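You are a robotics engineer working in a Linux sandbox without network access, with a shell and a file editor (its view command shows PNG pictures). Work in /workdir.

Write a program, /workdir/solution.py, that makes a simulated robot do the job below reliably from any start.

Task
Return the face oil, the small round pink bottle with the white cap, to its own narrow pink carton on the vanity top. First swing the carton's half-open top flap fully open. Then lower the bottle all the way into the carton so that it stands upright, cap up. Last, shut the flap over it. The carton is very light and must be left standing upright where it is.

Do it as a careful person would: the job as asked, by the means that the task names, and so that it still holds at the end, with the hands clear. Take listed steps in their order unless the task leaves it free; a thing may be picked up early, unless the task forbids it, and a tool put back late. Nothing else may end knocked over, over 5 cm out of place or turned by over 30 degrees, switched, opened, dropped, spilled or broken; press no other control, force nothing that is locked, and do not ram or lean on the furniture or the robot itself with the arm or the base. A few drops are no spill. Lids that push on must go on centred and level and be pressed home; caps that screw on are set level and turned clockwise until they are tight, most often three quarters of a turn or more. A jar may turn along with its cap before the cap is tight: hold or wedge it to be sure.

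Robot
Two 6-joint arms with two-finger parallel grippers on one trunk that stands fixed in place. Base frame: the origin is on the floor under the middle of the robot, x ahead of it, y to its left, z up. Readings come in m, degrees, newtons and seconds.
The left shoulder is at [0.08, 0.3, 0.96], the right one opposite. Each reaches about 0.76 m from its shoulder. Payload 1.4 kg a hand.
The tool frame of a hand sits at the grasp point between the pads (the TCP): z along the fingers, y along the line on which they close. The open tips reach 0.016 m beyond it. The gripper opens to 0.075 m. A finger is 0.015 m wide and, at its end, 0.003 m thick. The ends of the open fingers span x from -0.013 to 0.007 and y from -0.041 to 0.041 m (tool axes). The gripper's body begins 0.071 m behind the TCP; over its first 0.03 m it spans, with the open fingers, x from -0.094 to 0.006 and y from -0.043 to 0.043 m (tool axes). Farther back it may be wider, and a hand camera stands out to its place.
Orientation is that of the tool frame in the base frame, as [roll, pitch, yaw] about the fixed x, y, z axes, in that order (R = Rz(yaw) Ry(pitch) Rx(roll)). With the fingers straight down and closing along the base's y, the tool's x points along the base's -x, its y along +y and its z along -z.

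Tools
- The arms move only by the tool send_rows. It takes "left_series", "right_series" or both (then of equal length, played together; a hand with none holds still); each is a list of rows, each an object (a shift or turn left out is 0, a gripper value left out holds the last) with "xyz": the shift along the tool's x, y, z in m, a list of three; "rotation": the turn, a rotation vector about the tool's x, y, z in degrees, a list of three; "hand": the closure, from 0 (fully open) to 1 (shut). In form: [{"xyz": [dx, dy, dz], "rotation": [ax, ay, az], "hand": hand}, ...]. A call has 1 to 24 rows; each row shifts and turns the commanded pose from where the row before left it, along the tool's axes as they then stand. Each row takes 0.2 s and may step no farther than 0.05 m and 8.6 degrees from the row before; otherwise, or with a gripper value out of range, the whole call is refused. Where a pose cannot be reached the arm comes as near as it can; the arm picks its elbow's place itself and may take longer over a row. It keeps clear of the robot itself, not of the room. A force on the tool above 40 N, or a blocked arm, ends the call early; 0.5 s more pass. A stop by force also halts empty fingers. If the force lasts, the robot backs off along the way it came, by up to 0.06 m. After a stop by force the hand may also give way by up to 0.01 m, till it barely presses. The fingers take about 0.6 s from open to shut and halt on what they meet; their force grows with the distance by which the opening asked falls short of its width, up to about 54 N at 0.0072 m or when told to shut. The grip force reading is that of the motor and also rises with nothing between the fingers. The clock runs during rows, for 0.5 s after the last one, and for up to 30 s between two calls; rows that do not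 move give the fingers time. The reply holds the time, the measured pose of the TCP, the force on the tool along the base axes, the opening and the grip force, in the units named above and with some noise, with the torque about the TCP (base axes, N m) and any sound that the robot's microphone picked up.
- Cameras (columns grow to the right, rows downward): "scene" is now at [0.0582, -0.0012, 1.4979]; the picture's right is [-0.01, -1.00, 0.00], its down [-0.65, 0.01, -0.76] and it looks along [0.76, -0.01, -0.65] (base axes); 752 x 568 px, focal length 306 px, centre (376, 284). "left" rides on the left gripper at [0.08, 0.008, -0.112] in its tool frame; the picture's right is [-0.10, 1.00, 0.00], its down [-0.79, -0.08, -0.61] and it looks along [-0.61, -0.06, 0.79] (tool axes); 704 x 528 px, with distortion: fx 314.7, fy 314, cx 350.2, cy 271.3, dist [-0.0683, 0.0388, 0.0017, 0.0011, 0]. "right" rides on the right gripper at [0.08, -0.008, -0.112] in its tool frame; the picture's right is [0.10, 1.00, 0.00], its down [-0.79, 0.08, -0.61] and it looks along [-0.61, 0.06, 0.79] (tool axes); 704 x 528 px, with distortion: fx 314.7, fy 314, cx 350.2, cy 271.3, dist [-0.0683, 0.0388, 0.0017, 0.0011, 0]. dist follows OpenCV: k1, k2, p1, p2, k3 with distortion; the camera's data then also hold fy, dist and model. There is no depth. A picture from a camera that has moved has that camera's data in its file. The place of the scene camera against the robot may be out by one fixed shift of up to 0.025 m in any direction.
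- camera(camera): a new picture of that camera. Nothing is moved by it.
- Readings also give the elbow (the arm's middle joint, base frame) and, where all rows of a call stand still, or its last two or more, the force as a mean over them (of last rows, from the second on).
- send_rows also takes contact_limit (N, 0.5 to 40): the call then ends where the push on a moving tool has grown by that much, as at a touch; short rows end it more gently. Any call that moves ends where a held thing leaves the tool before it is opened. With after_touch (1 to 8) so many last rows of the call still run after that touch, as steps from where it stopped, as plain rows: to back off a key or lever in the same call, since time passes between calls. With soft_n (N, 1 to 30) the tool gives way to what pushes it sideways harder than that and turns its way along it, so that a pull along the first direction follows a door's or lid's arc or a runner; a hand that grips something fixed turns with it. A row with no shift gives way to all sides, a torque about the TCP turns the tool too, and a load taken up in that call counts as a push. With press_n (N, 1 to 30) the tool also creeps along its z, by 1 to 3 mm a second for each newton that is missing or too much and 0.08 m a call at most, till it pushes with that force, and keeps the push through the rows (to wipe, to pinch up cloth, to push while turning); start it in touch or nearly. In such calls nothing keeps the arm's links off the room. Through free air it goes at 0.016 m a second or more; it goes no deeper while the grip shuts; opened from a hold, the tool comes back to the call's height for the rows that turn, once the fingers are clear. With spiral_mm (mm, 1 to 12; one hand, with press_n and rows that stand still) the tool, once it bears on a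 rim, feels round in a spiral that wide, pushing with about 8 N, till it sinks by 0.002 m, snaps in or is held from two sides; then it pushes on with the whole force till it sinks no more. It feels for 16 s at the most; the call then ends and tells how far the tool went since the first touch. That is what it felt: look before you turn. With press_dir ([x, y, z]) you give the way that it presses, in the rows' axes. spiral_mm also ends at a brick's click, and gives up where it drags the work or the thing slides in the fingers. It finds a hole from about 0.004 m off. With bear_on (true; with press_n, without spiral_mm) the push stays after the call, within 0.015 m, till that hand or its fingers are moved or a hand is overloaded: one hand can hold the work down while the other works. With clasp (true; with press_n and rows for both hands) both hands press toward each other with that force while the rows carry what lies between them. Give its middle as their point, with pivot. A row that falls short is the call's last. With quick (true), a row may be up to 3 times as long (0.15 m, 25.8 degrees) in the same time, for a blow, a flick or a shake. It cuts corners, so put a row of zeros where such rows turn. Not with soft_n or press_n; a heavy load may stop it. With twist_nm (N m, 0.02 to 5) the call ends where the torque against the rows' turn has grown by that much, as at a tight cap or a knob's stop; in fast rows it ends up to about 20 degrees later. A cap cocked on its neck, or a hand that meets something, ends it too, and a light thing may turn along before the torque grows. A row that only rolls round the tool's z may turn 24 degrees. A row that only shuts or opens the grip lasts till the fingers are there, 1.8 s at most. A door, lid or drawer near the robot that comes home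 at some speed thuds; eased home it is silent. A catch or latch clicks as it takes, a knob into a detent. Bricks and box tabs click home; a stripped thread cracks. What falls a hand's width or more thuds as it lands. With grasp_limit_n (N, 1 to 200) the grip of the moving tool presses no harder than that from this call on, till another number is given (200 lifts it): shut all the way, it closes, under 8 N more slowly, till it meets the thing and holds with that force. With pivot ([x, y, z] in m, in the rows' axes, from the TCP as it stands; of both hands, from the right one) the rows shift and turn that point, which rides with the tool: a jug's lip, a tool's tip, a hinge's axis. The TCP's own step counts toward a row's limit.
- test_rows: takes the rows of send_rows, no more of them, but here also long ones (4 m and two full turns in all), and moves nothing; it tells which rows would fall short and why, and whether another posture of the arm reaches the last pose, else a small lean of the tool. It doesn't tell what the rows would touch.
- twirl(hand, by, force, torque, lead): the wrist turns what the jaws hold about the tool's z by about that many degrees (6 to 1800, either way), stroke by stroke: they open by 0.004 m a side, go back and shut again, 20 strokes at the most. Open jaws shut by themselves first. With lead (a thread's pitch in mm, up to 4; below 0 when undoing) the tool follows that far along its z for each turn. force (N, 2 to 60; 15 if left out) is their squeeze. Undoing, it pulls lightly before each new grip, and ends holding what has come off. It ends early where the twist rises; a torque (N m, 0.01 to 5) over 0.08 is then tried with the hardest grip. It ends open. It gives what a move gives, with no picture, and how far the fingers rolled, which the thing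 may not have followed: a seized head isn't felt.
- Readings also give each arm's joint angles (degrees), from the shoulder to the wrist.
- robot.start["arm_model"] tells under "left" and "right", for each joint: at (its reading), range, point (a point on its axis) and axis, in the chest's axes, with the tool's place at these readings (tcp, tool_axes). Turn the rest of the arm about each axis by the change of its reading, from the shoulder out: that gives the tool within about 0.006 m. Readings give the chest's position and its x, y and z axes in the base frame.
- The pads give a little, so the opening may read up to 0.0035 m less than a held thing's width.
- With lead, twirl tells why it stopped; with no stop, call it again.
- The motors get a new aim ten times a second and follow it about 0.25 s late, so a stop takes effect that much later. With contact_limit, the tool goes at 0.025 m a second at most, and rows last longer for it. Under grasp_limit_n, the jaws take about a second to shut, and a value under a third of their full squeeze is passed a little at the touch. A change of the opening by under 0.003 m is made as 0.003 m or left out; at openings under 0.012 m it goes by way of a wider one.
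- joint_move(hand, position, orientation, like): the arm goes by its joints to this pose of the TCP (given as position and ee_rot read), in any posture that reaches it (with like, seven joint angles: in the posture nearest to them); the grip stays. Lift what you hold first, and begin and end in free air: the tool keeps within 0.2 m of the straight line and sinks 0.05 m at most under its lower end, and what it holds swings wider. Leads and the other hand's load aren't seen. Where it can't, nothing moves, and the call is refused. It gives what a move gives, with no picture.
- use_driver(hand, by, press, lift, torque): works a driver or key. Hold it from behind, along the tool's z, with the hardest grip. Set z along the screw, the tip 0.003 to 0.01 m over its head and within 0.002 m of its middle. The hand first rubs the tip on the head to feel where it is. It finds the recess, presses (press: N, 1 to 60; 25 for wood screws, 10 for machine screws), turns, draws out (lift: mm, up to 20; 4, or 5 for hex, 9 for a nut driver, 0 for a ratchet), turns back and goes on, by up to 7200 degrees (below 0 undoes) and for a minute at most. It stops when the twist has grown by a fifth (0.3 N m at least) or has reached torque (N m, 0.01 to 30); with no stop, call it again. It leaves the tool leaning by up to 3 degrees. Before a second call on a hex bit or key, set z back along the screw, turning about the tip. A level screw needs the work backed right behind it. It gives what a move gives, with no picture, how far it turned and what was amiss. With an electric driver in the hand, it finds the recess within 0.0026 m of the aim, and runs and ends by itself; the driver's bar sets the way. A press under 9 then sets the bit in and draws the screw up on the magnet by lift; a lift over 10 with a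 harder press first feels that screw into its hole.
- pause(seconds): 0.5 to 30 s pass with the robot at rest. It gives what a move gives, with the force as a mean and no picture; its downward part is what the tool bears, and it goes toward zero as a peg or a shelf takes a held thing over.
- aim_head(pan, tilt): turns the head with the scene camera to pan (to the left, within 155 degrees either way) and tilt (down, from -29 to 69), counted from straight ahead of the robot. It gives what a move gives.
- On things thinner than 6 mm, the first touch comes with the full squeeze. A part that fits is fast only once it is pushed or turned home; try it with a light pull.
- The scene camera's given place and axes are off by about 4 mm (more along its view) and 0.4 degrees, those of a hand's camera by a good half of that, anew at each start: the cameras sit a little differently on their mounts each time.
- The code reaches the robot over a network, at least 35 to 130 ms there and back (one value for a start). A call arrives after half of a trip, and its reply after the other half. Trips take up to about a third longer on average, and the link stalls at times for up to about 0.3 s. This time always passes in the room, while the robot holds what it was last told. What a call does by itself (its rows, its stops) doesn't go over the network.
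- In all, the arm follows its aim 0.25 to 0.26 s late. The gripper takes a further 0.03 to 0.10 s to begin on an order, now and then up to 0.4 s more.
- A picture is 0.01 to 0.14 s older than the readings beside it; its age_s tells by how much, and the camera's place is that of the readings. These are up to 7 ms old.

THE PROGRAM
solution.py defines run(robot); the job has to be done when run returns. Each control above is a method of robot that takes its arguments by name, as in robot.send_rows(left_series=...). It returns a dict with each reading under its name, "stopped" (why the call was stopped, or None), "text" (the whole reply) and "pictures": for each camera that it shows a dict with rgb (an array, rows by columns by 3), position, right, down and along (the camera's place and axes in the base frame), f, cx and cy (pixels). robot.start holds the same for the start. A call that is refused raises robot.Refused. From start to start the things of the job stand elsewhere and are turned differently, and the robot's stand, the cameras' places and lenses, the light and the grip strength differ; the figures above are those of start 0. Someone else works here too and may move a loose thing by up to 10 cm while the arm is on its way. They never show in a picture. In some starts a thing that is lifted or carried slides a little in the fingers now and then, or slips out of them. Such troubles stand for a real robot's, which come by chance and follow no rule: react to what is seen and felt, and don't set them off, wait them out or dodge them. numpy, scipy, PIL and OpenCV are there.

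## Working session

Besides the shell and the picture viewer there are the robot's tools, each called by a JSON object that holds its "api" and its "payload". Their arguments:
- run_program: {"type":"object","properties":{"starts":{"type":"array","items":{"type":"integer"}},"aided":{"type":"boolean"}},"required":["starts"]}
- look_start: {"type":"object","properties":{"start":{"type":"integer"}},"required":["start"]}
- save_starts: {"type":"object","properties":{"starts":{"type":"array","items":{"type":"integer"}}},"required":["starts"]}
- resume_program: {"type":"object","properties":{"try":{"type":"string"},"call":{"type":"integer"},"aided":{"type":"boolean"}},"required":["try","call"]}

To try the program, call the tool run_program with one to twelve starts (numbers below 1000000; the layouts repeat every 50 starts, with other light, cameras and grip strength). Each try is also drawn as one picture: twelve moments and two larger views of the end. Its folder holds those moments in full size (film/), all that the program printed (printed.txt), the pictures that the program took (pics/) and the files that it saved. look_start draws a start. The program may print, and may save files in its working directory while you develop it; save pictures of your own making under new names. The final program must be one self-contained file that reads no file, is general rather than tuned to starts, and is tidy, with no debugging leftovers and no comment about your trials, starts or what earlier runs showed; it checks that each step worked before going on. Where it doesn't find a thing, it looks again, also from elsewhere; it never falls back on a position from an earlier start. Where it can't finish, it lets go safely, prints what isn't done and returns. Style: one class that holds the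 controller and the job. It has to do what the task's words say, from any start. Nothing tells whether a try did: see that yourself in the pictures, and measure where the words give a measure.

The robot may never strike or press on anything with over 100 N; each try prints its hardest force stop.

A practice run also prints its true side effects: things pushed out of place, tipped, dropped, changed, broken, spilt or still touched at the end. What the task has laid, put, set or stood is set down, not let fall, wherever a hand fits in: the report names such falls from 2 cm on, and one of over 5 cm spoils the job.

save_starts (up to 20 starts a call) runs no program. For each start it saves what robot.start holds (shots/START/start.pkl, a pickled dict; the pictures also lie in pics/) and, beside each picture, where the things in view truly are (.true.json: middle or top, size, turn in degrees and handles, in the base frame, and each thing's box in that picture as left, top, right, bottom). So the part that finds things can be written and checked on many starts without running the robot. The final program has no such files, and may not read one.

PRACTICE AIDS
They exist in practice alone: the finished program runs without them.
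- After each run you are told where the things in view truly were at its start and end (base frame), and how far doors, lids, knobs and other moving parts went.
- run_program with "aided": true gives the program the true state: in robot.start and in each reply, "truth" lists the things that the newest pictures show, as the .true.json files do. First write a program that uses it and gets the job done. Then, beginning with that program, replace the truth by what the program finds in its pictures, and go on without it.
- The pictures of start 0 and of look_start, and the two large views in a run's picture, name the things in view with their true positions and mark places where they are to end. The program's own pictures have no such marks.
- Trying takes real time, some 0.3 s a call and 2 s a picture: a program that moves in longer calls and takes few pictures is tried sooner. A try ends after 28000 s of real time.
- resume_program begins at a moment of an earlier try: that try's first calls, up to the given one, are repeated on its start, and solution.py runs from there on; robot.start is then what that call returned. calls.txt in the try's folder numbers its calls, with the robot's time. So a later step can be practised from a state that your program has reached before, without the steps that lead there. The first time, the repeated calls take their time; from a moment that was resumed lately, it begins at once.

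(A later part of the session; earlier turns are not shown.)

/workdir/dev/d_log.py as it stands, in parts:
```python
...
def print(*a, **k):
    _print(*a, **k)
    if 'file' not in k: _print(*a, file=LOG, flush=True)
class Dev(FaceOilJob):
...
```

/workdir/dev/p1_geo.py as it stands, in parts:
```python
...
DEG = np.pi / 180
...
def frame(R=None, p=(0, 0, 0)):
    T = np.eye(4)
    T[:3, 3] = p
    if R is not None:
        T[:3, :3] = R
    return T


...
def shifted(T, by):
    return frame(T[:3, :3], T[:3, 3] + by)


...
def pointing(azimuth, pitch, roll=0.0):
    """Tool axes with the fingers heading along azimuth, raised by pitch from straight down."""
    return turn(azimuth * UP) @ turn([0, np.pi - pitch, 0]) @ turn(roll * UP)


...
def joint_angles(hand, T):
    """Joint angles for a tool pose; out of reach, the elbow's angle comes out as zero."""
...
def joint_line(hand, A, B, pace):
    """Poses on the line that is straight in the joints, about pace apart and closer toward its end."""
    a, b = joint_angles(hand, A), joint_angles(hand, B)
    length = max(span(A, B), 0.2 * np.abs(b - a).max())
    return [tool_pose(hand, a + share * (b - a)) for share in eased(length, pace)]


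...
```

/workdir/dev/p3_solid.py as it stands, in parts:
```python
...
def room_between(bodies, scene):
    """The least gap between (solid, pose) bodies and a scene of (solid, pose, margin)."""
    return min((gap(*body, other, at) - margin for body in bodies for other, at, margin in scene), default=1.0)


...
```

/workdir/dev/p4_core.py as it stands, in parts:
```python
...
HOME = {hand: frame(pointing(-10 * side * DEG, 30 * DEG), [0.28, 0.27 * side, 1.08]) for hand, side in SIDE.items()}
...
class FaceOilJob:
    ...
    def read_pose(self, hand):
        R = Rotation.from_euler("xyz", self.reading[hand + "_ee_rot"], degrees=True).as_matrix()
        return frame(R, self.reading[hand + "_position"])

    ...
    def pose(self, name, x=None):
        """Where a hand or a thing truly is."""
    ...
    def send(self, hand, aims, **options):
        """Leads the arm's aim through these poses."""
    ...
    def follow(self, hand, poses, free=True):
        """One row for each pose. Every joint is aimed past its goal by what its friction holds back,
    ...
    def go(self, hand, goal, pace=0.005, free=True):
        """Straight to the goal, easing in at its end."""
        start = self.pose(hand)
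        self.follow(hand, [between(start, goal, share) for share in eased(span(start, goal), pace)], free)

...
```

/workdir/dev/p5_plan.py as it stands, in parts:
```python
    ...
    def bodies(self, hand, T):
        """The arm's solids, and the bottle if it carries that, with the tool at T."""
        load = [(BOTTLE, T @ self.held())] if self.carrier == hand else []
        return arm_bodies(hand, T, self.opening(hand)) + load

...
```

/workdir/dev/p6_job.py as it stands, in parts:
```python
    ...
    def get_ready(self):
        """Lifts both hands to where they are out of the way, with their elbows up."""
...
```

```bash
cd /workdir/dev; cat p1_geo.py; cat d_log.py; cat build.sh
```

```text
"""Put the face oil back into its carton: open the flap, lower the bottle in, shut the flap."""
from copy import copy
from functools import lru_cache
from itertools import product
from types import SimpleNamespace

import cv2
import numpy as np
from scipy.sparse.csgraph import dijkstra
from scipy.spatial import ConvexHull
from scipy.spatial.transform import Rotation

UP = np.array([0.0, 0.0, 1.0])
DEG = np.pi / 180
SIDE = {"left": 1, "right": -1}
OTHER = {"left": "right", "right": "left"}

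# The things (m). Carton frame: middle of its foot, z up, x toward the flap's hinge.
TOP = 0.88
HALF_LONG, HALF_WIDE, FLOOR, RIM = 0.022, 0.019, 0.002, 0.1115
FLAP_LONG, TAB_AT, TAB_LONG, TAB_HALF = 0.044, 0.0425, 0.0118, 0.0163
FLAP_STOP = 160 * DEG
BODY_R, CAP_R, SHOULDER, CAP_FOOT, BOTTLE_H = 0.0148, 0.0119, 0.072, 0.078, 0.1048
ROLL_TOP = 1.163

# The arm (m, rad): upper arm, forearm, wrist link, TCP seen from the wrist, joint limits.
UPPER, FORE, WRIST = 0.264, 0.2522, 0.0738
TCP = np.array([0.0435, 0.0, 0.1666])
LOW = np.array([-100, -80, 20, -68, -80, -110]) * DEG
HIGH = np.array([100, 110, 155, 96, 80, 110]) * DEG
OPEN = 0.075
# A finger from tip to root, in tool axes: z, x of its back, x of its belly, thickness.
FINGER = np.array([[0.0162, -0.0026, 0.0056, 0.0025], [0.0054, -0.0119, 0.0056, 0.0045],
                   [-0.0086, -0.0224, 0.0056, 0.0073], [-0.0236, -0.0334, 0.0056, 0.0133],
                   [-0.0486, -0.0624, 0.0056, 0.0235], [-0.0590, -0.0940, 0.0066, 0.0260]])
TIP, TIP_CORNER = np.array([0.0015, 0, 0.0162]), np.array([0.0056, 0, 0.0162])
# Where a hand's camera sits, and a line of sight that passes under the fingers.
LENS, SIGHT = np.array([0.0795, 0.0078, -0.1123]), np.array([-0.309, 0, 0.951])
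# Where the fingertips' lowest corners go to take the bottle by its cap.
CAP_GRIP = np.array([0.003, 0, BOTTLE_H - 0.012])


# ---------------------------------------------------------------- frames and kinematics

def unit(v):
    return np.asarray(v, float) / np.linalg.norm(v)


def heading(angle):
    return np.array([np.cos(angle), np.sin(angle), 0.0])


def turn(vector):
    return cv2.Rodrigues(np.array(vector, float))[0]


def turn_vector(R):
    return Rotation.from_matrix(R).as_rotvec()


def frame(R=None, p=(0, 0, 0)):
    T = np.eye(4)
    T[:3, 3] = p
    if R is not None:
        T[:3, :3] = R
    return T


def twist(v):
    return frame(turn(v[3:]), v[:3])


def inverse(T):
    return frame(T[:3, :3].T, -T[:3, :3].T @ T[:3, 3])


def carry(T, points):
    return np.asarray(points) @ T[:3, :3].T + T[:3, 3]


def shifted(T, by):
    return frame(T[:3, :3], T[:3, 3] + by)


def between(A, B, share):
    return frame(A[:3, :3] @ turn(share * turn_vector(A[:3, :3].T @ B[:3, :3])),
                 A[:3, 3] + share * (B[:3, 3] - A[:3, 3]))


def span(A, B):
    """The way from one pose to another as a length, with the turn counted in."""
    step = inverse(A) @ B
    return max(np.linalg.norm(step[:3, 3]), 0.25 * np.linalg.norm(turn_vector(step[:3, :3])), 1e-6)


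def eased(length, pace):
    """Shares of a way in strides of at most pace, with shorter ones toward its end."""
    left, stride = [0.0], min(pace, 0.001)
    while left[-1] + stride < length:
        left.append(left[-1] + stride)
        stride = min(pace, 2 * stride)
    return 1 - np.array(left[::-1]) / length


def pointing(azimuth, pitch, roll=0.0):
    """Tool axes with the fingers heading along azimuth, raised by pitch from straight down."""
    return turn(azimuth * UP) @ turn([0, np.pi - pitch, 0]) @ turn(roll * UP)


def flap_frame(angle):
    return frame(turn([0, angle, 0]), [HALF_LONG, 0, RIM])


def arm_chain(hand, q):
    """Shoulder, elbow and wrist points and the tool's pose for six joint angles."""
    out = heading(q[0])
    points = [np.array([0.06, 0.3 * SIDE[hand], 0.96]) + 0.02 * out]
    for length, lean in zip((UPPER, FORE, WRIST), np.cumsum(q[1:4])):
        points.append(points[-1] + length * (np.sin(lean) * out + np.cos(lean) * UP))
    R = turn(q[0] * UP) @ turn([0, sum(q[1:4]), 0]) @ turn([q[4], 0, 0]) @ turn(q[5] * UP)
    return np.array(points), frame(R, points[-1] + R @ TCP)


def tool_pose(hand, q):
    return arm_chain(hand, q)[1]


def joint_angles(hand, T):
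    """Joint angles for a tool pose; out of reach, the elbow's angle comes out as zero."""
    R = T[:3, :3]
    wrist = T[:3, 3] - R @ TCP - [0.06, 0.3 * SIDE[hand], 0.96]
    pan = np.arctan2(wrist[1], wrist[0])
    lean = np.arctan2(R[:, 2] @ heading(pan), R[2, 2])
    lean += 2 * np.pi * (lean < -np.pi / 2)
    out, up = np.hypot(*wrist[:2]) - 0.02 - WRIST * np.sin(lean), wrist[2] - WRIST * np.cos(lean)
    bend = np.arccos(np.clip((out ** 2 + up ** 2 - UPPER ** 2 - FORE ** 2) / (2 * UPPER * FORE), -1, 1))
    lift = np.arctan2(out, up) - np.arctan2(FORE * np.sin(bend), UPPER + FORE * np.cos(bend))
    M = (turn(pan * UP) @ turn([0, lean, 0])).T @ R
    return np.array([pan, lift, bend, lean - lift - bend,
                     np.arctan2(-M[1, 2], M[2, 2]), np.arctan2(-M[0, 1], M[0, 0])])


def joint_line(hand, A, B, pace):
    """Poses on the line that is straight in the joints, about pace apart and closer toward its end."""
    a, b = joint_angles(hand, A), joint_angles(hand, B)
    length = max(span(A, B), 0.2 * np.abs(b - a).max())
    return [tool_pose(hand, a + share * (b - a)) for share in eased(length, pace)]


def flap_angles(start, end):
    return np.linspace(start, end, max(2, int(abs(end - start) / (17 * DEG)) + 1))


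def holding(held, azimuth, rest):
    """The tool's pose that has the held bottle in that pose, with the fingers at this azimuth about its axis."""
    T = inverse(held)
    return rest @ frame(turn((azimuth - np.arctan2(T[1, 2], T[0, 2])) * UP)) @ T


def girth(held):
    """The bottle's width where the fingertips have it."""
    return 2 * (CAP_R if carry(inverse(held), TIP)[2] > SHOULDER else BODY_R)


def lying(yaw):
    """The bottle on its side, with its body over the origin, its cap toward yaw and its x axis down."""
    return frame(turn(yaw * UP) @ turn([0, np.pi / 2, 0]), BODY_R * UP - CAP_FOOT / 2 * heading(yaw))


def stands(T):
    return T[2, 2] > 0.7


def settled(T):
    """The pose in which a thing that is let go at T comes to rest on the top."""
    if stands(T):
        return frame(turn(np.arctan2(T[1, 0], T[0, 0]) * UP), [*T[:2, 3], TOP])
    return frame(lying(np.arctan2(T[1, 2], T[0, 2]))[:3, :3], [*T[:2, 3], TOP + BODY_R])


def finger_corners(opening, side):
    return np.array([[x, side * (opening / 2 + y), z] for z, back, belly, thick in FINGER
                     for x in (back, belly) for y in (0, thick)])




import pickle, time, traceback
np.set_printoptions(linewidth=220, suppress=True)
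def _ang(R): return '(%.0f %.0f %.0f)'%(np.arctan2(R[1,2],R[0,2])/DEG,np.arccos(-R[2,2])/DEG,np.arctan2(R[2,1],-R[2,0])/DEG)
LOG = open('say.txt', 'w')
_print = print
def print(*a, **k):
    _print(*a, **k)
    if 'file' not in k: _print(*a, file=LOG, flush=True)
class Dev(FaceOilJob):
    npic = 0; depth = 0; fits = []; nf = 0
    def __init__(s, robot):
        s.T = {}; s.log = []; s.moves = []
        cam = robot.camera
        class W:
            Refused = robot.Refused
            def __getattr__(w, n):
                f = getattr(robot, n)
                if not callable(f): return f
                def g(**k):
                    r = f(**k); s.ncall += 1
                    for t in r.get('truth', []) or []: s.T[t['name']] = t
                    if n == 'camera': s.npic += 1; s.fresh = {t['name'] for t in r.get('truth', []) or []}
                    txt = r.get('text', '')
                    for line in txt.split('\n'):
                        if any(w in line.lower() for w in ('sound', 'click', 'thud', 'heard', 'microphone')): s.say('SOUND', line[:160])
                    if r.get('stopped'): s.say('STOPPED', r['stopped'])
                    return r
                return g
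        s.ncall = 0
        super().__init__(W())
    def say(s, *a): print('%5.1f c%d' % (s.reading['time'], s.ncall), ' ' * s.depth, *a, file=LOG, flush=True)
    def tr(s):
        d = s.T
        if not d: return ''
        o = d.get('oil box', {}); b = d.get('face oil bottle', {})
        return '| T flap %s box %s %s tilt %s bot %s %s' % (d.get('face oil box flap', {}).get('now'), o.get('top', [0])[:2], o.get('yaw', -90) + 90, d.get('face oil box', {}).get('tilt'), b.get('centre'), b.get('tilt'))
    def est(s):
        o = ''
        if 'carton' in s.base:
            C = s.pose('carton'); o += 'flap %.1f box %s %.1f' % (s.x[FLAP] / DEG, C[:2, 3].round(4), np.arctan2(C[1, 0], C[0, 0]) / DEG)
        if 'bottle' in s.base:
            B = s.pose('bottle'); o += ' bot %s %.1f' % (carry(B, [0, 0, .0425]).round(4), np.arccos(min(B[2, 2], 1)) / DEG)
        return o
    def fit(s, *a):
        f = super().fit(*a); s.fits.append(f); return f
    def match(s, pic, name):
        s.fits = []; r = super().match(pic, name); s.last = ([f for f in s.fits if f.x is s.x] or s.fits)[0]; s.nf = len(s.fits); return r
    def sup(s): f = s.last; return ' '.join('%s %.2f/%d' % (k[:3], v, f.count.get(k, 0)) for k, v in sorted(f.support.items())) + ' su %.1f' % f.surprise + '*' * (s.nf > 2)
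    def keep(s, pic):
        s.log.append(dict(n=s.npic, camera=pic.camera, x=s.x.copy(), spread=s.spread.astype(np.float32), base=dict(s.base), carrier=s.carrier, truth=dict(s.T),
                          arms={h: dict(vars(a)) for h, a in s.arms.items()}, reading={k: v for k, v in s.reading.items() if k not in ('pictures', 'truth')}))
    def picture(s, camera):
        pic = super().picture(camera); s.keep(pic); return pic
    def look(s, camera, name):
        r = super().look(camera, name); s.say('look#%d' % s.npic, camera, name, r, s.sup(), '|', s.est(), s.tr()); return r
    def adopt(s, g): super().adopt(g); e = getattr(g, 'evidence', {}); s.ev = {k: round(v) for k, v in e.items()} if isinstance(e, dict) else round(e)
    def read_flap(s, *a):
        s.ev = None; r = super().read_flap(*a); s.say('read_flap#%d' % s.npic, r, s.ev, '|', s.est(), s.tr()); return r
    def find(s, camera, name):
        r = super().find(camera, name); s.say('find#%d' % s.npic, camera, name, r, '|', s.est(), s.tr()); return r
    def check_grip(s, *a):
        s.fits.clear(); super().check_grip(*a); s.say('grip#%d' % s.npic, ' '.join('%.2f/%d' % (f.support.get('bottle', 0), f.count.get('bottle', 0)) for f in s.fits[:6]), 'n%d e%s' % (len(s.fits), s.ev), '|', s.est(), s.tr())
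    def cap_in_carton(s):
        r = super().cap_in_carton(); s.say('cap#%d' % s.npic, r); return r
    def search(s, pic, name):
        r = super().search(pic, name); s.say('search#%d' % s.npic, name, r, '|', s.est(), s.tr()); return r
    def go(s, hand, goal, *a, **k):
        super().go(hand, goal, *a, **k); s.say('go', hand, goal[:3, 3].round(4), 'miss', (s.miss(hand, goal) * 1e3).round(1), 'F', s.reading[hand + '_ft_force'])
    def follow(s, hand, poses, free=True):
        a = s.arms[hand]; before, a0, lag = a.angles.copy(), joint_angles(hand, a.aim), a.lag.copy()
        G = np.array([joint_angles(hand, T) - s.x[OFFSET[hand]] - s.x[PLAY[hand]] for T in poses])
        super().follow(hand, poses, free); s.moves.append((hand, free, before, a0, lag, G, joint_angles(hand, a.aim), a.angles.copy()))
    def lean(s, hand, force):
        P = s.pose(hand); super().lean(hand, force); s.say('lean', hand, force, 'moved', (s.miss(hand, P) * 1e3).round(1), 'F', s.reading[hand + '_ft_force'])
    def squeeze(s, hand, opening, **k):
        super().squeeze(hand, opening, **k); s.say('squeeze', hand, round(opening, 4), s.opening(hand), s.reading[hand + '_gripper_force'])
    def route(s, hand, goal):
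        r = super().route(hand, goal); s.say('route', hand, len(r), goal[:3, 3].round(3), _ang(goal), 'doubt %.4f' % s.doubt(hand)); return r
    def plan_stages(s, *a):
        p = super().plan_stages(*a)
        s.say('PLAN flap c%.1f' % p.cost, ' ; '.join('%.0f c%.1f %s push %s%s' % (k.swing.reach / DEG, k.cost, (('grip' if k.hold.width else 'press') + _ang(k.hold.at)) if k.hold else '', k.swing.hand, _ang(k.swing.axes)) for k in p.stages if k.cost < np.inf)); return p
    def plan_pick(s, *a):
        p = super().plan_pick(*a)
        if p.cost < np.inf and not getattr(s, 'quiet', 0): s.say('PLAN pick c%.1f' % p.cost, p.hand, _ang(p.pose), 'in bottle', _ang(inverse(p.rest) @ p.pose), 'open', p.opening)
        return p
    def plan_parking(s, *a):
        s.quiet = 1
        p = super().plan_parking(*a); s.quiet = 0; s.say('PLAN park c%.1f' % p.cost, p.cost < np.inf and (p.rest[:3, 3].round(3), p.rest[:3, 2].round(2))); return p
def _wrap(name):
    def f(s, *a, **k):
        s.say('>>', name); s.depth += 1
        try: return getattr(FaceOilJob, name)(s, *a, **k)
        finally: s.depth -= 1
    setattr(Dev, name, f)
for _n in ('get_ready', 'open_flap', 'pack_bottle', 'shut_flap', 'recover', 'hold_carton', 'push_flap', 'park_bottle', 'set_bottle_down', 'find_bottle', 'release_carton', 'pick_bottle', 'lower_bottle'): _wrap(_n)
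def run(robot):
    s = Dev(robot)
    try: s.run()
    except Exception: traceback.print_exc()
    finally:
        s.say('END', s.est(), s.tr(), 'cpu %.0f' % time.process_time())
        pickle.dump(s.log, open('log.pkl', 'wb')); pickle.dump(s.moves, open('moves.pkl', 'wb'))
#!/bin/bash
cd /workdir/dev
if [ "$1" = final ]; then cat p1_geo.py p2_vis.py p3_solid.py p4_core.py p5_plan.py p6_job.py > ../solution.py
else cat p1_geo.py p2_vis.py p3_solid.py p4_core.py p5_plan.py p6_job.py d_log.py $1 > ../solution.py; fi
python3 -m py_compile ../solution.py && wc -l ../solution.py
```

```bash
cd /workdir/dev; cat > t40.py <<'EOF'
import pickle, sys, numpy as np
sys.path.insert(0,'/workdir')
exec(open('p1_geo.py').read())
np.set_printoptions(linewidth=220, suppress=True, precision=1)
M = pickle.load(open('/workdir/runs/037_start241/moves.pkl','rb'))
for i,(hand, free, before, a0, lag, G, aim, ang) in enumerate(M):
    if hand=='left' and i>len(M)-75:
        print(i, 'before', before/DEG, 'goal', G[-1]/DEG, 'aim', aim/DEG, 'got', ang/DEG, 'n', len(G), 'range', G.min(0)/DEG, G.max(0)/DEG)
        if np.abs(aim-ang).max()>8*DEG:
            k = globals().get('k',0)+1
            if k>3: break
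EOF
python3 t40.py; sed -n 125,150p /workdir/runs/037_start241/calls.txt | cut -c1-250; ls /workdir/runs/037_start241
```

```text
49 before [-27.8  13.4  62.8  63.2  10.   11.4] goal [-9.1 15.5 61.3 62.8 10.5 12. ] aim [-8.8 16.1 60.7 62.5 10.8 12.2] got [-9.  15.4 61.4 62.3 10.5 12.4] n 10 range [-25.9  13.6  61.3  62.8  10.1  11.5] [-9.1 15.5 62.6 63.1 10.5 12. ]
51 before [-8.8 15.5 61.3 62.4 11.  12.4] goal [-9.2 15.5 61.4 62.7 10.4 11.9] aim [-9.6 16.1 61.7 63.4 10.  11.7] got [-9.2 15.6 61.6 63.2 10.5 12. ] n 3 range [-9.2 15.5 61.3 62.4 10.4 11.9] [-9.  15.5 61.4 62.7 10.9 12.3]
52 before [-9.2 15.6 61.6 63.2 10.5 12. ] goal [-17.8  14.7  86.2  14.7 -14.8  -8. ] aim [-18.3  14.2  86.4  14.4 -15.2  -8.3] got [-18.   14.7  86.1  15.1 -14.8  -8. ] n 11 range [-17.8  14.7  63.6  14.7 -14.8  -8. ] [-9.7 15.5 86.2 59.4  8.4 10.4]
53 before [-18.   14.7  86.1  15.1 -14.8  -8. ] goal [-17.4  17.   87.8  10.5 -14.6  -7.9] aim [-17.1  17.6  87.9  10.1 -14.3  -7.8] got [-17.3  17.   87.3  10.9 -14.5  -7.9] n 7 range [-17.8  14.8  86.2  10.5 -14.8  -8. ] [-17.4  17.   87.8  15.1 -14.6  -7.9]
54 before [-17.3  17.   87.3  10.9 -14.5  -7.9] goal [-17.4  18.6  88.4   8.4 -14.4  -7.8] aim [-17.   19.2  88.8   7.7 -14.2  -7.7] got [-17.4  18.5  88.2   8.5 -14.7  -7.9] n 6 range [-17.5  17.   87.3   8.4 -14.5  -7.9] [-17.4  18.6  88.4  10.9 -14.4  -7.8]
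55 before [-17.4  18.5  88.2   8.5 -14.7  -7.9] goal [-17.3  19.3  88.7   7.3 -14.3  -7.7] aim [-16.9  20.   89.1   6.6 -14.1  -7.6] got [-17.2  19.4  88.8   7.1 -14.5  -7.9] n 4 range [-17.5  18.6  88.3   7.3 -14.6  -7.9] [-17.3  19.3  88.7   8.4 -14.3  -7.7]
56 before [-17.2  19.6  88.8   7.1 -14.5  -8. ] goal [-17.3  17.9  84.   13.5 -14.5  -8. ] aim [-16.9  17.4  83.4  13.9 -14.1  -7.7] got [-17.1  18.6  84.   14.5 -14.5  -7.9] n 8 range [-17.3  17.9  84.    7.7 -14.5  -8. ] [-17.3  19.4  88.3  13.5 -14.5  -8. ]
57 before [-17.1  18.6  84.   14.5 -14.5  -7.9] goal [-24.3  33.2  23.   81.6  54.9  42.7] aim [-24.7  33.7  22.4  81.7  55.2  42.8] got [-24.5  34.3  21.3  82.8  54.   42.6] n 20 range [-24.3  18.8  23.   15.3 -13.6  -7.3] [-17.4  33.2  83.3  81.6  54.9  42.7]
58 before [-24.5  34.3  21.3  82.8  54.   42.6] goal [-24.3  26.2  44.3  67.3  54.9  42.6] aim [-23.8  25.4  44.8  66.5  55.4  42.8] got [-24.   26.9  44.1  68.   54.6  42.9] n 7 range [-24.3  26.2  28.3  67.3  54.2  42.6] [-24.3  31.8  44.3  78.1  54.9  42.6]
60 before [-23.9  26.9  44.   68.1  54.6  42.9] goal [-22.4  32.   26.1  82.8  55.7  45.3] aim [-22.   32.2  25.8  82.6  56.3  45.4] got [-22.2  32.2  25.7  83.1  55.3  45.5] n 10 range [-24.   27.1  26.1  69.   54.7  43.1] [-22.4  32.   43.   82.8  55.7  45.3]
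61 before [-22.2  32.2  25.7  83.1  55.3  45.5] goal [ -6.9 -24.2  88.5  84.1   1.4   1.9] aim [ -6.5 -25.2  89.2  83.8   1.4   1.6] got [ -6.6 -25.   89.1  84.2   1.9   1.8] n 19 range [-21.9 -24.2  28.   83.2   1.4   1.9] [-6.9 30.2 88.5 84.1 53.3 43.9]
65 before [ -6.5 -25.   89.2  84.2   2.    1.9] goal [-20.4 -31.2  75.1  62.4 -12.8  -4. ] aim [-20.9 -32.   74.8  61.3 -13.   -4.2] got [-21.  -31.6  75.2  62.8 -13.1  -4.2] n 12 range [-20.4 -31.2  75.1  62.4 -12.8  -4. ] [ -7.  -25.2  88.9  83.7   1.6   1.7]
66 before [-21.  -31.6  75.2  62.8 -13.1  -4.2] goal [-48.5  28.2  41.4  68.2 -54.6 -43.9] aim [-48.8  28.5  41.   67.8 -54.7 -44.1] got [-40.3  10.1  52.4  66.2 -41.5 -32.1] n 16 range [-48.5 -27.4  41.4  63.2 -54.6 -43.9] [-22.8  28.2  72.8  68.2 -16.   -6.9]
68 before [-40.3  10.1  52.3  66.3 -41.5 -32.1] goal [-44.9  31.1  38.3  64.8 -52.  -39.5] aim [-45.4  31.6  37.7  64.6 -52.3 -39.8] got [-37.   14.4  48.5  64.1 -39.1 -28.9] n 28 range [-44.9  10.7  38.3  63.7 -52.  -39.5] [-40.3  31.1  52.1  66.  -41.9 -32.3]
69 before [-37.   14.4  48.5  64.1 -39.1 -28.9] goal [-44.9  30.4  41.2  62.5 -52.1 -39.3] aim [-45.6  31.   40.5  62.5 -52.5 -39.8] got [-37.2  13.7  50.4  63.  -39.3 -29. ] n 27 range [-44.9  14.6  41.2  61.6 -52.1 -39.3] [-36.9  30.4  48.6  64.  -39.3 -29.1]
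70 before [-37.2  13.7  50.4  63.  -39.3 -29. ] goal [-44.9  30.3  41.4  62.4 -52.  -39.2] aim [-45.8  31.2  40.5  62.2 -52.7 -39.9] got [-37.3  13.7  51.   62.3 -39.1 -29.1] n 50 range [-44.9  13.9  41.4  61.1 -52.  -39.2] [-37.1  30.3  50.4  62.9 -39.5 -29.2]
125 271.0 s send_rows
126 273.0 s send_rows
127 275.8 s send_rows
128 275.9 s camera
129 281.6 s send_rows
130 284.2 s send_rows
131 288.1 s send_rows
132 288.2 s camera
133 289.9 s send_rows
134 293.2 s send_rows
135 298.3 s send_rows
136 302.1 s send_rows
137 303.2 s aim_head
138 303.3 s camera
139 309.0 s send_rows
140 309.1 s camera
141 312.0 s send_rows
142 312.1 s camera
143 312.2 s camera
144 323.8 s send_rows
145 326.8 s send_rows
146 330.6 s send_rows
147 330.7 s camera
148 331.0 s camera
149 331.3 s camera
150 331.5 s camera
calls.txt
film
film.png
log.pkl
moves.pkl
pics
printed.txt
say.txt
solution.py
```

```bash
cd /workdir/dev; cat > t41.py <<'EOF'
import pickle, sys, numpy as np
L = pickle.load(open('/workdir/runs/037_start241/log.pkl','rb'))
for e in L:
    if 55<=e['n']<=62: print(e['n'], {k:v for k,v in e['reading'].items() if k in('text','stopped','time')}, '\n')
EOF
python3 t41.py | cut -c1-1500; grep -rl -i "short" /workdir/runs/*/printed.txt | head
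```

```text
55 {'stopped': None, 'text': "time: 309.0\nleft_position: [0.2825, 0.2703, 1.0818]\nleft_ee_rot: [-179.2, 31.7, 171.3]\nleft_ft_force: [2.2, -0.4, 2.8]\nleft_moment: [-0.05, -0.01, -0.01]\nleft_opening: 0.0234\nleft_gripper_force: 7.7\nleft_joint angles: [6.5, -25.0, 0.0, 102.9, 70.4, 88.0, -1.9]\nleft_elbow: [-0.0311, 0.31, 1.199]\nright_position: [0.3732, -0.0187, 1.0987]\nright_ee_rot: [179.4, 43.2, -155.1]\nright_ft_force: [-1.5, -2.4, -1.1]\nright_moment: [-0.04, 0.06, 0.01]\nright_opening: 0.0746\nright_gripper_force: 0.0\nright_joint angles: [45.6, 7.9, 0.0, 76.4, 54.2, 103.3, 15.3]\nright_elbow: [0.0992, -0.2599, 1.2219]\nright joints allow a turn about the tool's z of: [100.0, -140.0]\nchest position: [0.0002, -0.0, 0.96]\nchest axes: [[1.0, 0.0, 0.0], [0.0, 1.0, 0.0], [0.0, 0.0, 1.0]]\nhead pan, tilt: [0.0, 50.0]", 'time': 309.0} 

56 {'stopped': None, 'text': "time: 312.0\nleft_position: [0.2825, 0.2704, 1.0817]\nleft_ee_rot: [-179.2, 31.7, 171.3]\nleft_ft_force: [1.6, -0.9, 1.7]\nleft_moment: [-0.03, -0.01, -0.02]\nleft_opening: 0.0234\nleft_gripper_force: 7.6\nleft_joint angles: [6.5, -25.0, 0.0, 102.9, 70.4, 88.0, -1.9]\nleft_elbow: [-0.0311, 0.31, 1.199]\nright_position: [0.4383, 0.0054, 1.0717]\nright_ee_rot: [179.7, 43.3, -155.4]\nright_ft_force: [-3.1, -3.1, -2.1]\nright_moment: [0.01, 0.04, -0.06]\nright_opening: 0.0746\nright_gripper_force: 0.1\nright_joint angles: [41.6, 21.2, 0.0, 66.1, 50.6, 101.3, 12.5]\nright_elbow: [0.146, -0.223, 1.2062]\nright joints allow a turn about the tool's z of: [100.0, -130.0]\nchest position: [0.0002, -0.0, 0.96]\nchest axes: [[1.0, 0.0, 0.0], [0.0, 1.0, 0.0], [0.0, 0.0, 1.0]]\nhead pan, tilt: [0.0, 50.0]", 'time': 312.0} 

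57 {'stopped': None, 'text': "time: 312.0\nleft_position: [0.2825, 0.2704, 1.0817]\nleft_ee_rot: [-179.2, 31.7, 171.3]\nleft_ft_force: [1.6, -0.9, 1.7]\nleft_moment: [-0.03, -0.01, -0.02]\nleft_opening: 0.0234\nleft_gripper_force: 7.6\nleft_joint angles: [6.5, -25.0, 0.0, 102.9, 70.4, 88.0, -1.9]\nleft_elbow: [-0.0311, 0.31, 1.199]\nright_position: [0.4383, 0.0054, 1.0717]\nright_ee_rot: [179.7, 43.3, -155.4]\nright_ft_force: [-3.1, -3.1, -2.1]\nright_moment: [0.01, 0.04, -0.06]\nright_opening: 0.0746\nright_gripper_force: 0.1\nright_joint angles: [41.6, 21.2, 0.0, 66.1, 50.6, 101.3, 12.5]\nright_elbow: [0.146, -0.223, 1.2062]\nright joints allow a turn about the tool's z of: [100.0, -130.0]\nchest position: [0.0002, -0.0, 0.96]\nchest axes: [[1.0, 0.0, 0.0], [0.0, 1.0, 0.0], [0.0, 0.0, 1.0]]\nhead pan, tilt: [0.0, 50.0]", 'time': 312.0} 

58 {'stopped': None, 'text': "time: 330.6\nleft_position: [0.451, 0.0904, 1.1742]\nleft_ee_rot: [-172.3, 61.8, -163.0]\nleft_ft_force: [-1.2, 3.7, -3.8]\nleft_moment: [-0.01, 0.01, -0.03]\nleft_opening: 0.0234\nleft_gripper_force: 8.0\nleft_joint angles: [40.3, 10.2, 0.0, 65.9, 52.6, 131.6, 32.1]\nleft_elbow: [0.1111, 0.2571, 1.2199]\nright_position: [0.4081, -0.1427, 1.0725]\nright_ee_rot: [-174.0, 63.2, -114.5]\nright_ft_force: [3.1, 0.8, 2.1]\nright_moment: [-0.02, 0.03, -0.05]\nright_opening: 0.0746\nright_gripper_force: 0.1\nright_joint angles: [9.8, -10.3, 0.0, 111.5, 26.2, 47.5, -30.3]\nright_elbow: [0.0331, -0.3049, 1.22]\nright joints allow a turn about the tool's z of: [150.0, -80.0]\nchest position: [0.0002, -0.0, 0.96]\nchest axes: [[1.0, 0.0, 0.0], [0.0, 1.0, 0.0], [0.0, 0.0, 1.0]]\nhead pan, tilt: [0.0, 50.0]", 'time': 330.6} 

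59 {'stopped': None, 'text': "time: 330.6\nleft_position: [0.451, 0.0904, 1.1742]\nleft_ee_rot: [-172.3, 61.8, -163.0]\nleft_ft_force: [-1.2, 3.7, -3.8]\nleft_moment: [-0.01, 0.01, -0.03]\nleft_opening: 0.0234\nleft_gripper_force: 8.0\nleft_joint angles: [40.3, 10.2, 0.0, 65.9, 52.6, 131.6, 32.1]\nleft_elbow: [0.1111, 0.2571, 1.2199]\nright_position: [0.4081, -0.1427, 1.0725]\nright_ee_rot: [-174.0, 63.2, -114.5]\nright_ft_force: [3.1, 0.8, 2.1]\nright_moment: [-0.02, 0.03, -0.05]\nright_opening: 0.0746\nright_gripper_force: 0.1\nright_joint angles: [9.8, -10.3, 0.0, 111.5, 26.2, 47.5, -30.3]\nright_elbow: [0.0331, -0.3049, 1.22]\nright joints allow a turn about the tool's z of: [150.0, -80.0]\nchest position: [0.0002, -0.0, 0.96]\nchest axes: [[1.0, 0.0, 0.0], [0.0, 1.0, 0.0], [0.0, 0.0, 1.0]]\nhead pan, tilt: [0.0, 50.0]", 'time': 330.6} 

60 {'stopped': None, 'text': "time: 330.6\nleft_position: [0.451, 0.0904, 1.1742]\nleft_ee_rot: [-172.3, 61.8, -163.0]\nleft_ft_force: [-1.2, 3.7, -3.8]\nleft_moment: [-0.01, 0.01, -0.03]\nleft_opening: 0.0234\nleft_gripper_force: 8.0\nleft_joint angles: [40.3, 10.2, 0.0, 65.9, 52.6, 131.6, 32.1]\nleft_elbow: [0.1111, 0.2571, 1.2199]\nright_position: [0.4081, -0.1427, 1.0725]\nright_ee_rot: [-174.0, 63.2, -114.5]\nright_ft_force: [3.1, 0.8, 2.1]\nright_moment: [-0.02, 0.03, -0.05]\nright_opening: 0.0746\nright_gripper_force: 0.1\nright_joint angles: [9.8, -10.3, 0.0, 111.5, 26.2, 47.5, -30.3]\nright_elbow: [0.0331, -0.3049, 1.22]\nright joints allow a turn about the tool's z of: [150.0, -80.0]\nchest position: [0.0002, -0.0, 0.96]\nchest axes: [[1.0, 0.0, 0.0], [0.0, 1.0, 0.0], [0.0, 0.0, 1.0]]\nhead pan, tilt: [0.0, 50.0]", 'time': 330.6} 

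61 {'stopped': None, 'text': "time: 330.6\nleft_position: [0.451, 0.0904, 1.1742]\nleft_ee_rot: [-172.3, 61.8, -163.0]\nleft_ft_force: [-1.2, 3.7, -3.8]\nleft_moment: [-0.01, 0.01, -0.03]\nleft_opening: 0.0234\nleft_gripper_force: 8.0\nleft_joint angles: [40.3, 10.2, 0.0, 65.9, 52.6, 131.6, 32.1]\nleft_elbow: [0.1111, 0.2571, 1.2199]\nright_position: [0.4081, -0.1427, 1.0725]\nright_ee_rot: [-174.0, 63.2, -114.5]\nright_ft_force: [3.1, 0.8, 2.1]\nright_moment: [-0.02, 0.03, -0.05]\nright_opening: 0.0746\nright_gripper_force: 0.1\nright_joint angles: [9.8, -10.3, 0.0, 111.5, 26.2, 47.5, -30.3]\nright_elbow: [0.0331, -0.3049, 1.22]\nright joints allow a turn about the tool's z of: [150.0, -80.0]\nchest position: [0.0002, -0.0, 0.96]\nchest axes: [[1.0, 0.0, 0.0], [0.0, 1.0, 0.0], [0.0, 0.0, 1.0]]\nhead pan, tilt: [0.0, 50.0]", 'time': 330.6} 

62 {'stopped': None, 'text': "time: 339.1\nleft_position: [0.4808, 0.0944, 1.1696]\nleft_ee_rot: [-173.6, 61.9, -164.2]\nleft_ft_force: [-1.8, 2.9, -3.1]\nleft_moment: [0.0, 0.04, -0.06]\nleft_opening: 0.0234\nleft_gripper_force: 7.4\nleft_joint angles: [36.9, 14.4, 0.0, 62.3, 50.4, 129.1, 28.9]\nleft_elbow: [0.128, 0.249, 1.216]\nright_position: [0.408, -0.1431, 1.0722]\nright_ee_rot: [-174.0, 63.2, -114.5]\nright_ft_force: [3.0, 0.6, 2.1]\nright_moment: [-0.02, 0.09, -0.04]\nright_opening: 0.0746\nright_gripper_force: 0.1\nright_joint angles: [9.7, -10.4, 0.0, 111.6, 26.2, 47.5, -30.3]\nright_elbow: [0.0331, -0.3049, 1.22]\nleft joints allow a turn about the tool's z of: [150.0, -90.0]\nchest position: [0.0002, -0.0, 0.96]\nchest axes: [[1.0, 0.0, 0.0], [0.0, 1.0, 0.0], [0.0, 0.0, 1.0]]\nhead pan, tilt: [0.0, 50.0]", 'time': 339.1} 
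```

```bash
cd /workdir/dev; cat p3_solid.py; cat mock.py
```

```text
# ---------------------------------------------------------------- clearances

def block(xs, ys, zs):
    return np.array([[x, y, z] for x in xs for y in ys for z in zs], float)


def drum(radius, low, high, middle=(0, 0), sides=10):
    ring = [radius / np.cos(np.pi / sides) * heading(2 * np.pi * k / sides) for k in range(sides)]
    return np.array([p + [*middle, z] for p in ring for z in (low, high)])


def solid(pieces, spacing):
    """Convex pieces as their face planes, with points spread along their edges."""
    planes, points = [], []
    for corners in pieces:
        hull = ConvexHull(corners)
        normals = hull.equations[:, :3]
        planes.append(np.unique(hull.equations.round(6), axis=0))
        points.append(corners[hull.vertices])
        edges = {tuple(sorted(np.delete(face, k))) for i, face in enumerate(hull.simplices) for k in range(3)
                 if normals[i] @ normals[hull.neighbors[i, k]] < 0.98}
        for a, b in (corners[list(edge)] for edge in edges):
            points.append(np.linspace(a, b, int(np.linalg.norm(b - a) / spacing) + 2)[1:-1])
    points = np.vstack(points)
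    middle = (points.min(0) + points.max(0)) / 2
    return SimpleNamespace(pieces=pieces, planes=np.vstack(planes), points=points, middle=middle,
                           radius=np.linalg.norm(points - middle, axis=1).max(),
                           firsts=np.cumsum([0] + [len(p) for p in planes[:-1]]))


def distances(body, T, points):
    """How far each of the points, carried by T, stays outside the body at the least."""
    planes = body.planes @ T
    beyond = planes[:, :3] @ points.T + planes[:, 3:]
    return np.min([piece.max(0) for piece in np.split(beyond, body.firsts[1:])], 0)


def gap(one, at_one, two, at_two):
    T = inverse(at_one) @ at_two
    apart = np.linalg.norm(carry(T, two.middle) - one.middle) - one.radius - two.radius
    if apart > 0.03:
        return apart
    return min(distances(one, T, two.points).min(), distances(two, inverse(T), one.points).min())


def room_between(bodies, scene):
    """The least gap between (solid, pose) bodies and a scene of (solid, pose, margin)."""
    return min((gap(*body, other, at) - margin for body in bodies for other, at, margin in scene), default=1.0)


def penalty(*rooms):
    """Grows as any of these spare distances runs out."""
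    return np.inf if min(rooms) < 0 else float(np.exp(-np.array(rooms) / 0.006).sum())


def shortest_path(lengths, passable):
    """The shortest path from node 0 to node 1 along passable edges, which are tested only as needed."""
    passable = lru_cache(None)(passable)
    while True:
        following, path = dijkstra(lengths, indices=1, return_predecessors=True)[1], [0]
        if following[0] < 0:
            return None
        while path[-1] != 1:
            path.append(following[path[-1]])
        barred = next(((a, b) for a, b in zip(path, path[1:]) if not passable(a, b)), None)
        if barred is None:
            return path
        lengths[barred] = lengths[barred[::-1]] = 0


def cost_of(plan):
    return plan.cost


@lru_cache(None)
def gripper(opening):
    both = [finger_corners(opening, side) for side in (-1, 1)]
    return solid([corners[a:b] for corners in both for a, b in ((0, 16), (12, 20), (16, 24))] + [
        block((-0.094, 0.007), (-0.046, 0.046), (-0.097, -0.059)), drum(0.033, -0.2, -0.095, (-0.0435, 0), 8),
        block((-0.01, 0.075), (-0.018, 0.018), (-0.135, -0.11)),
        block((0.068, 0.102), (-0.023, 0.023), (-0.137, -0.1))], 0.015)


def arm_bodies(hand, T, opening):
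    q = joint_angles(hand, T)
    points, pan = arm_chain(hand, q)[0], turn(q[0] * UP)
    return [(gripper(round(opening, 3)), T), (CUFF, frame(pan @ turn([0, sum(q[1:4]), 0]), points[2])),
            (FOREARM, frame(pan @ turn([0, sum(q[1:3]), 0]), points[1]))]


CUFF = solid([block((-0.08, 0.04), (-0.04, 0.04), (-0.03, WRIST + 0.03))], 0.04)
FOREARM = solid([block((-0.06, 0.04), (-0.04, 0.04), (-0.04, FORE))], 0.06)
CARTON = solid([BOUNDS["carton"]], 0.008)
WALLS = solid([block(xs, ys, (RIM - 0.02, RIM)) for side in (-1, 1) for xs, ys in (
    (side * np.array([HALF_LONG - 0.001, HALF_LONG]), (-HALF_WIDE, HALF_WIDE)),
    ((-HALF_LONG, HALF_LONG), side * np.array([HALF_WIDE - 0.001, HALF_WIDE])))], 0.002)
BOTTLE = solid([drum(BODY_R, 0, SHOULDER), drum(CAP_R, SHOULDER, BOTTLE_H)], 0.015)
LID = solid([block((-FLAP_LONG, 0), (-HALF_WIDE, HALF_WIDE), (-0.0005, 0.0005)),
             block((-TAB_AT - 0.0005, -TAB_AT + 0.0005), (-TAB_HALF, TAB_HALF), (-TAB_LONG, 0))], 0.003)
LID_POINTS = np.vstack([LID.points, block(np.arange(-0.041, -0.01, 0.003), np.arange(-0.015, 0.016, 0.003), [0])])
RIM_POINTS = WALLS.points[WALLS.points[:, 2] > RIM - 1e-4]
WEDGE = solid([np.vstack([finger_corners(0, side)[:16] for side in (-1, 1)])], 1)
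# The vanity and what stands on it, seen from the foot of the paper roll: the top, the basin's rim, the tap, the
# roll, four bottles, the cosmetics rack, the things in the corner, and the mirror's foot, yoke and head.
MIRROR = frame(turn(34 * DEG * UP), [-0.097, -0.158, 0.293])
BASIN = np.vstack([drum(1, z, z, sides=16)[::2] * [half, half + 0.033, 1] + [0, 0.645, 0]
                   for half, z in ((0.223, 0), (0.205, 0.015))])
VANITY = solid([block((-0.26, 0.3), (-0.4, 1.0), (-0.3, 0)), BASIN,
                block((0.05, 0.25), (0.55, 0.78), (0, 0.12)), drum(0.056, 0, 0.29),
                drum(0.033, 0, 0.14, (0.053, 0.086), 6), drum(0.033, 0, 0.205, (0.108, 0.14), 6),
                drum(0.055, 0, 0.275, (0.193, 0.219), 6), drum(0.03, 0, 0.13, (0.029, -0.142), 6),
                block((0.07, 0.26), (-0.05, 0.13), (0, 0.15)), block((-0.24, 0.1), (-0.42, -0.26), (0, 0.17)),
                drum(0.085, 0, 0.06, MIRROR[:2, 3], 8),
                carry(MIRROR, np.vstack([block((-0.145, 0.145), (-0.02, 0.02), (-0.06, 0.02)),
                                         block((-0.05, 0.05), (-0.02, 0.02), (-0.25, -0.15))])),
                carry(MIRROR @ frame(turn([-53 * DEG, 0, 0])), drum(0.122, -0.026, 0.026, sides=14))], 0.1)
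# Grips on the cap, from steep to nearly level: the hand, and the bottle's pose in its tool frame.
GRIPS = [(hand, inverse(frame(axes, CAP_GRIP - axes @ TIP_CORNER)))
         for hand in SIDE for axes in (pointing(0, pitch * DEG) for pitch in (58, 52, 64, 44, 70, 36, 76))]
# Further grips, on the body or across the cap, which serve only for turning a lying bottle round.
ODD_GRIPS = [(hand, inverse(frame(axes, height * UP + axes @ (0.003 * UP - TIP))))
             for height, pitches in ((0.02, range(42, 139, 16)), (0.055, range(42, 139, 16)), (0.091, (88, 100)))
             for hand in SIDE for axes in (pointing(0, pitch * DEG, roll) for pitch in pitches for roll in (0, np.pi))]
# Where the top is free for standing the bottle aside.
SPOTS = block((-0.195, -0.13, -0.065, 0, 0.06), (0.04, 0.12, 0.2, 0.28, 0.35), [0])


def first_touch(points, axes, spot, sign):
    """Slides shut fingertips with these axes along sign * z through the spot (x, y) till they meet the points.

    Gives the tool's pose, the point that is met, and how much the way changes if the hand strays aside."""
    start = frame(axes, [*spot, points[0, 2] - sign * 0.06] - axes @ TIP)
    planes = WEDGE.planes @ inverse(start)
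    strays = 0.004 * np.array([[0, 0, 0], [1, 0, 0], [-1, 0, 0], [0, 1, 0], [0, -1, 0]])
    rate = sign * planes[:, 2] + 1e-9
    travel = (planes[:, :3] @ points.T + planes[:, 3:] + (strays @ planes[:, :3].T)[..., None]) / rate[:, None]
    enter, leave = travel[:, rate > 0].max(1), travel[:, rate < 0].min(1)
    met = np.where(enter < leave, enter, 1)
    first = met.min(1)
    stray = np.abs(first - first[0]).max() if first[0] < 1 else 1.0
    return shifted(start, sign * min(first[0], 0.08) * UP), points[np.argmin(met[0])], stray


# kinematic mock of the whole job
from off import *
import sys,traceback
from multiprocessing import Pool
class Ref(Exception): pass
class M(FaceOilJob):
    def opening(s,h): return s.op[h]
    def follow(s,hand,poses,free=True):
        for T in poses:
            q=joint_angles(hand,T); s.jr=min(s.jr,np.minimum(q-LOW,HIGH-q).min())
            s.vr=min(s.vr,(room_between(arm_bodies(hand,T,s.op[hand]),s.scene(OTHER[hand])),s.where+':'+'<'.join(f.name for f in traceback.extract_stack()[-2:-5:-1])))
        s.arms[hand].angles=np.clip(joint_angles(hand,poses[-1]),LOW,HIGH); s.n+=1
    def lean(s,h,f): pass
    def doubt(s,h): return .002
    def squeeze(s,h,o,**k): s.op[h]=o if not k else (girth(inverse(s.pose(h))@s.pose('bottle')) if k['grasp_limit_n']>5 else s.op[h]-.01)
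    def look(s,c,n): return True
    def read_flap(s,*a): return True
    def find(s,c,n): return True
    def cap_in_carton(s): return s.carrier is None and "bottle" not in s.base
    def survey(s): pass
    def check_grip(s,*a): pass
    def check_packed(s,*a): pass
    def hold_carton(s,h):
        try: super().hold_carton(h)
        except RuntimeError as e:
            if 'fingertips' not in str(e): raise
    def plan_parking(s,*a): s.notes+=' PARK'; return super().plan_parking(*a)
    def plan_stages(s,*a): p=super().plan_stages(*a); s.notes+=' f%.1f'%p.cost; return p
    def lowering(s,h,held,only=None):
        p=super().lowering(h,held,only)
        if only is not None and p.cost<np.inf: s.notes+=' drop%.0f'%(p.lowest*1e3-2)
        return p
def one(i):
    s=layout(i%50); s.__class__=M; s.op={h:OPEN for h in SIDE}; s.robot.Refused=Ref; s.n=0; s.jr=9; s.vr=(9,''); s.notes=''; t=time.time()
    if i>=200:
        g=np.random.default_rng(i); d=np.r_[g.normal(0,.006,2),0]
        for n in ('carton','bottle'): s.put(n,shifted(s.pose(n),d)@frame(turn(g.normal(0,.02)*UP)),[1e-3]*6)
        s.roll.pixel=s.roll.pixel+g.normal(0,3,2)
    elif i>=50:
        g=np.random.default_rng(i); name=('bottle','carton')[i//50%2]; other=('carton','bottle')[i//50%2]; V=s.scene()[0][1][:3,3]
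        while 1:
            p=s.pose(name)[:3,3]+g.uniform(.04,.1)*heading(g.uniform(0,7)); r=p-V
            if -.21<r[0]<.02 and .1<r[1]<.37 and np.linalg.norm(p-s.pose(other)[:3,3])>.07: break
        s.put(name,frame(s.pose(name)[:3,:3],p),[1e-3]*6); s.notes+=' mv '+name
    try:
        for s.where in ('take_stock','open_flap','pack_bottle','shut_flap','draw_back'): getattr(s,s.where)()
        r='ok'
    except Exception as e: r='FAIL %s %r @%s'%(s.where,e,' < '.join('%s'%f.name for f in traceback.extract_tb(e.__traceback__)[:0:-1]))
    return '%3d %s n%d jr%.1f room%.1f(%s)%s %.0fs'%(i,r,s.n,s.jr/DEG,s.vr[0]*1e3,s.vr[1] if s.vr[0]<0 else '',s.notes,time.time()-t)
if __name__=='__main__':
  a=[int(i) for i in sys.argv[1:] if ':' not in i]+[k for i in sys.argv[1:] if ':' in i for k in range(*map(int,i.split(':')))]
  with Pool(2) as P:
    for o in P.imap(one,a): print(o,flush=True)
```

```bash
cd /workdir/dev; cat > x5.py <<'EOF'

def run(robot):
    s = Dev(robot); s.setbacks = 1
    s.get_ready()
    def show(tag, hand='left'):
        a = s.arms[hand]
        print(tag, 'aim-read deg', ((joint_angles(hand, a.aim) - a.angles) / DEG).round(2), 'stopped', s.reading['stopped'], [k for k in s.reading if not k.startswith(('left_', 'right_'))])
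        print('   ', [l for l in s.reading['text'].split('\n') if not l.startswith(('left_', 'right_', 'chest', 'head', 'time', 'truth'))][:6])
    G = frame(pointing(30 * DEG, 40 * DEG), [0.36, -0.02, 1.12])
    s.follow('right', joint_line('right', s.pose('right'), G, 0.025)); show('r', 'right')
    L = frame(pointing(-30 * DEG, 40 * DEG), [0.36, 0.0, 1.12])
    s.follow('left', joint_line('left', s.pose('left'), L, 0.025)); show('l')
    print('model room', room_between(s.bodies('left', s.pose('left')), [(*b, 0) for b in s.bodies('right', s.pose('right'))]))
    s.arms['left'].aim = s.read_pose('left')
    for k in range(2):
        s.go('left', shifted(s.pose('left'), [0, 0.03, 0])); show('back')
    s.follow('left', joint_line('left', s.pose('left'), HOME['left'], 0.025)); show('home')
    F = shifted(HOME['left'], [0, 0, 0.45])
    s.send('left', [F]); show('high')
    s.send('left', [HOME['left']]); show('down')
EOF
./build.sh x5.py
```

```text
1847 ../solution.py
```

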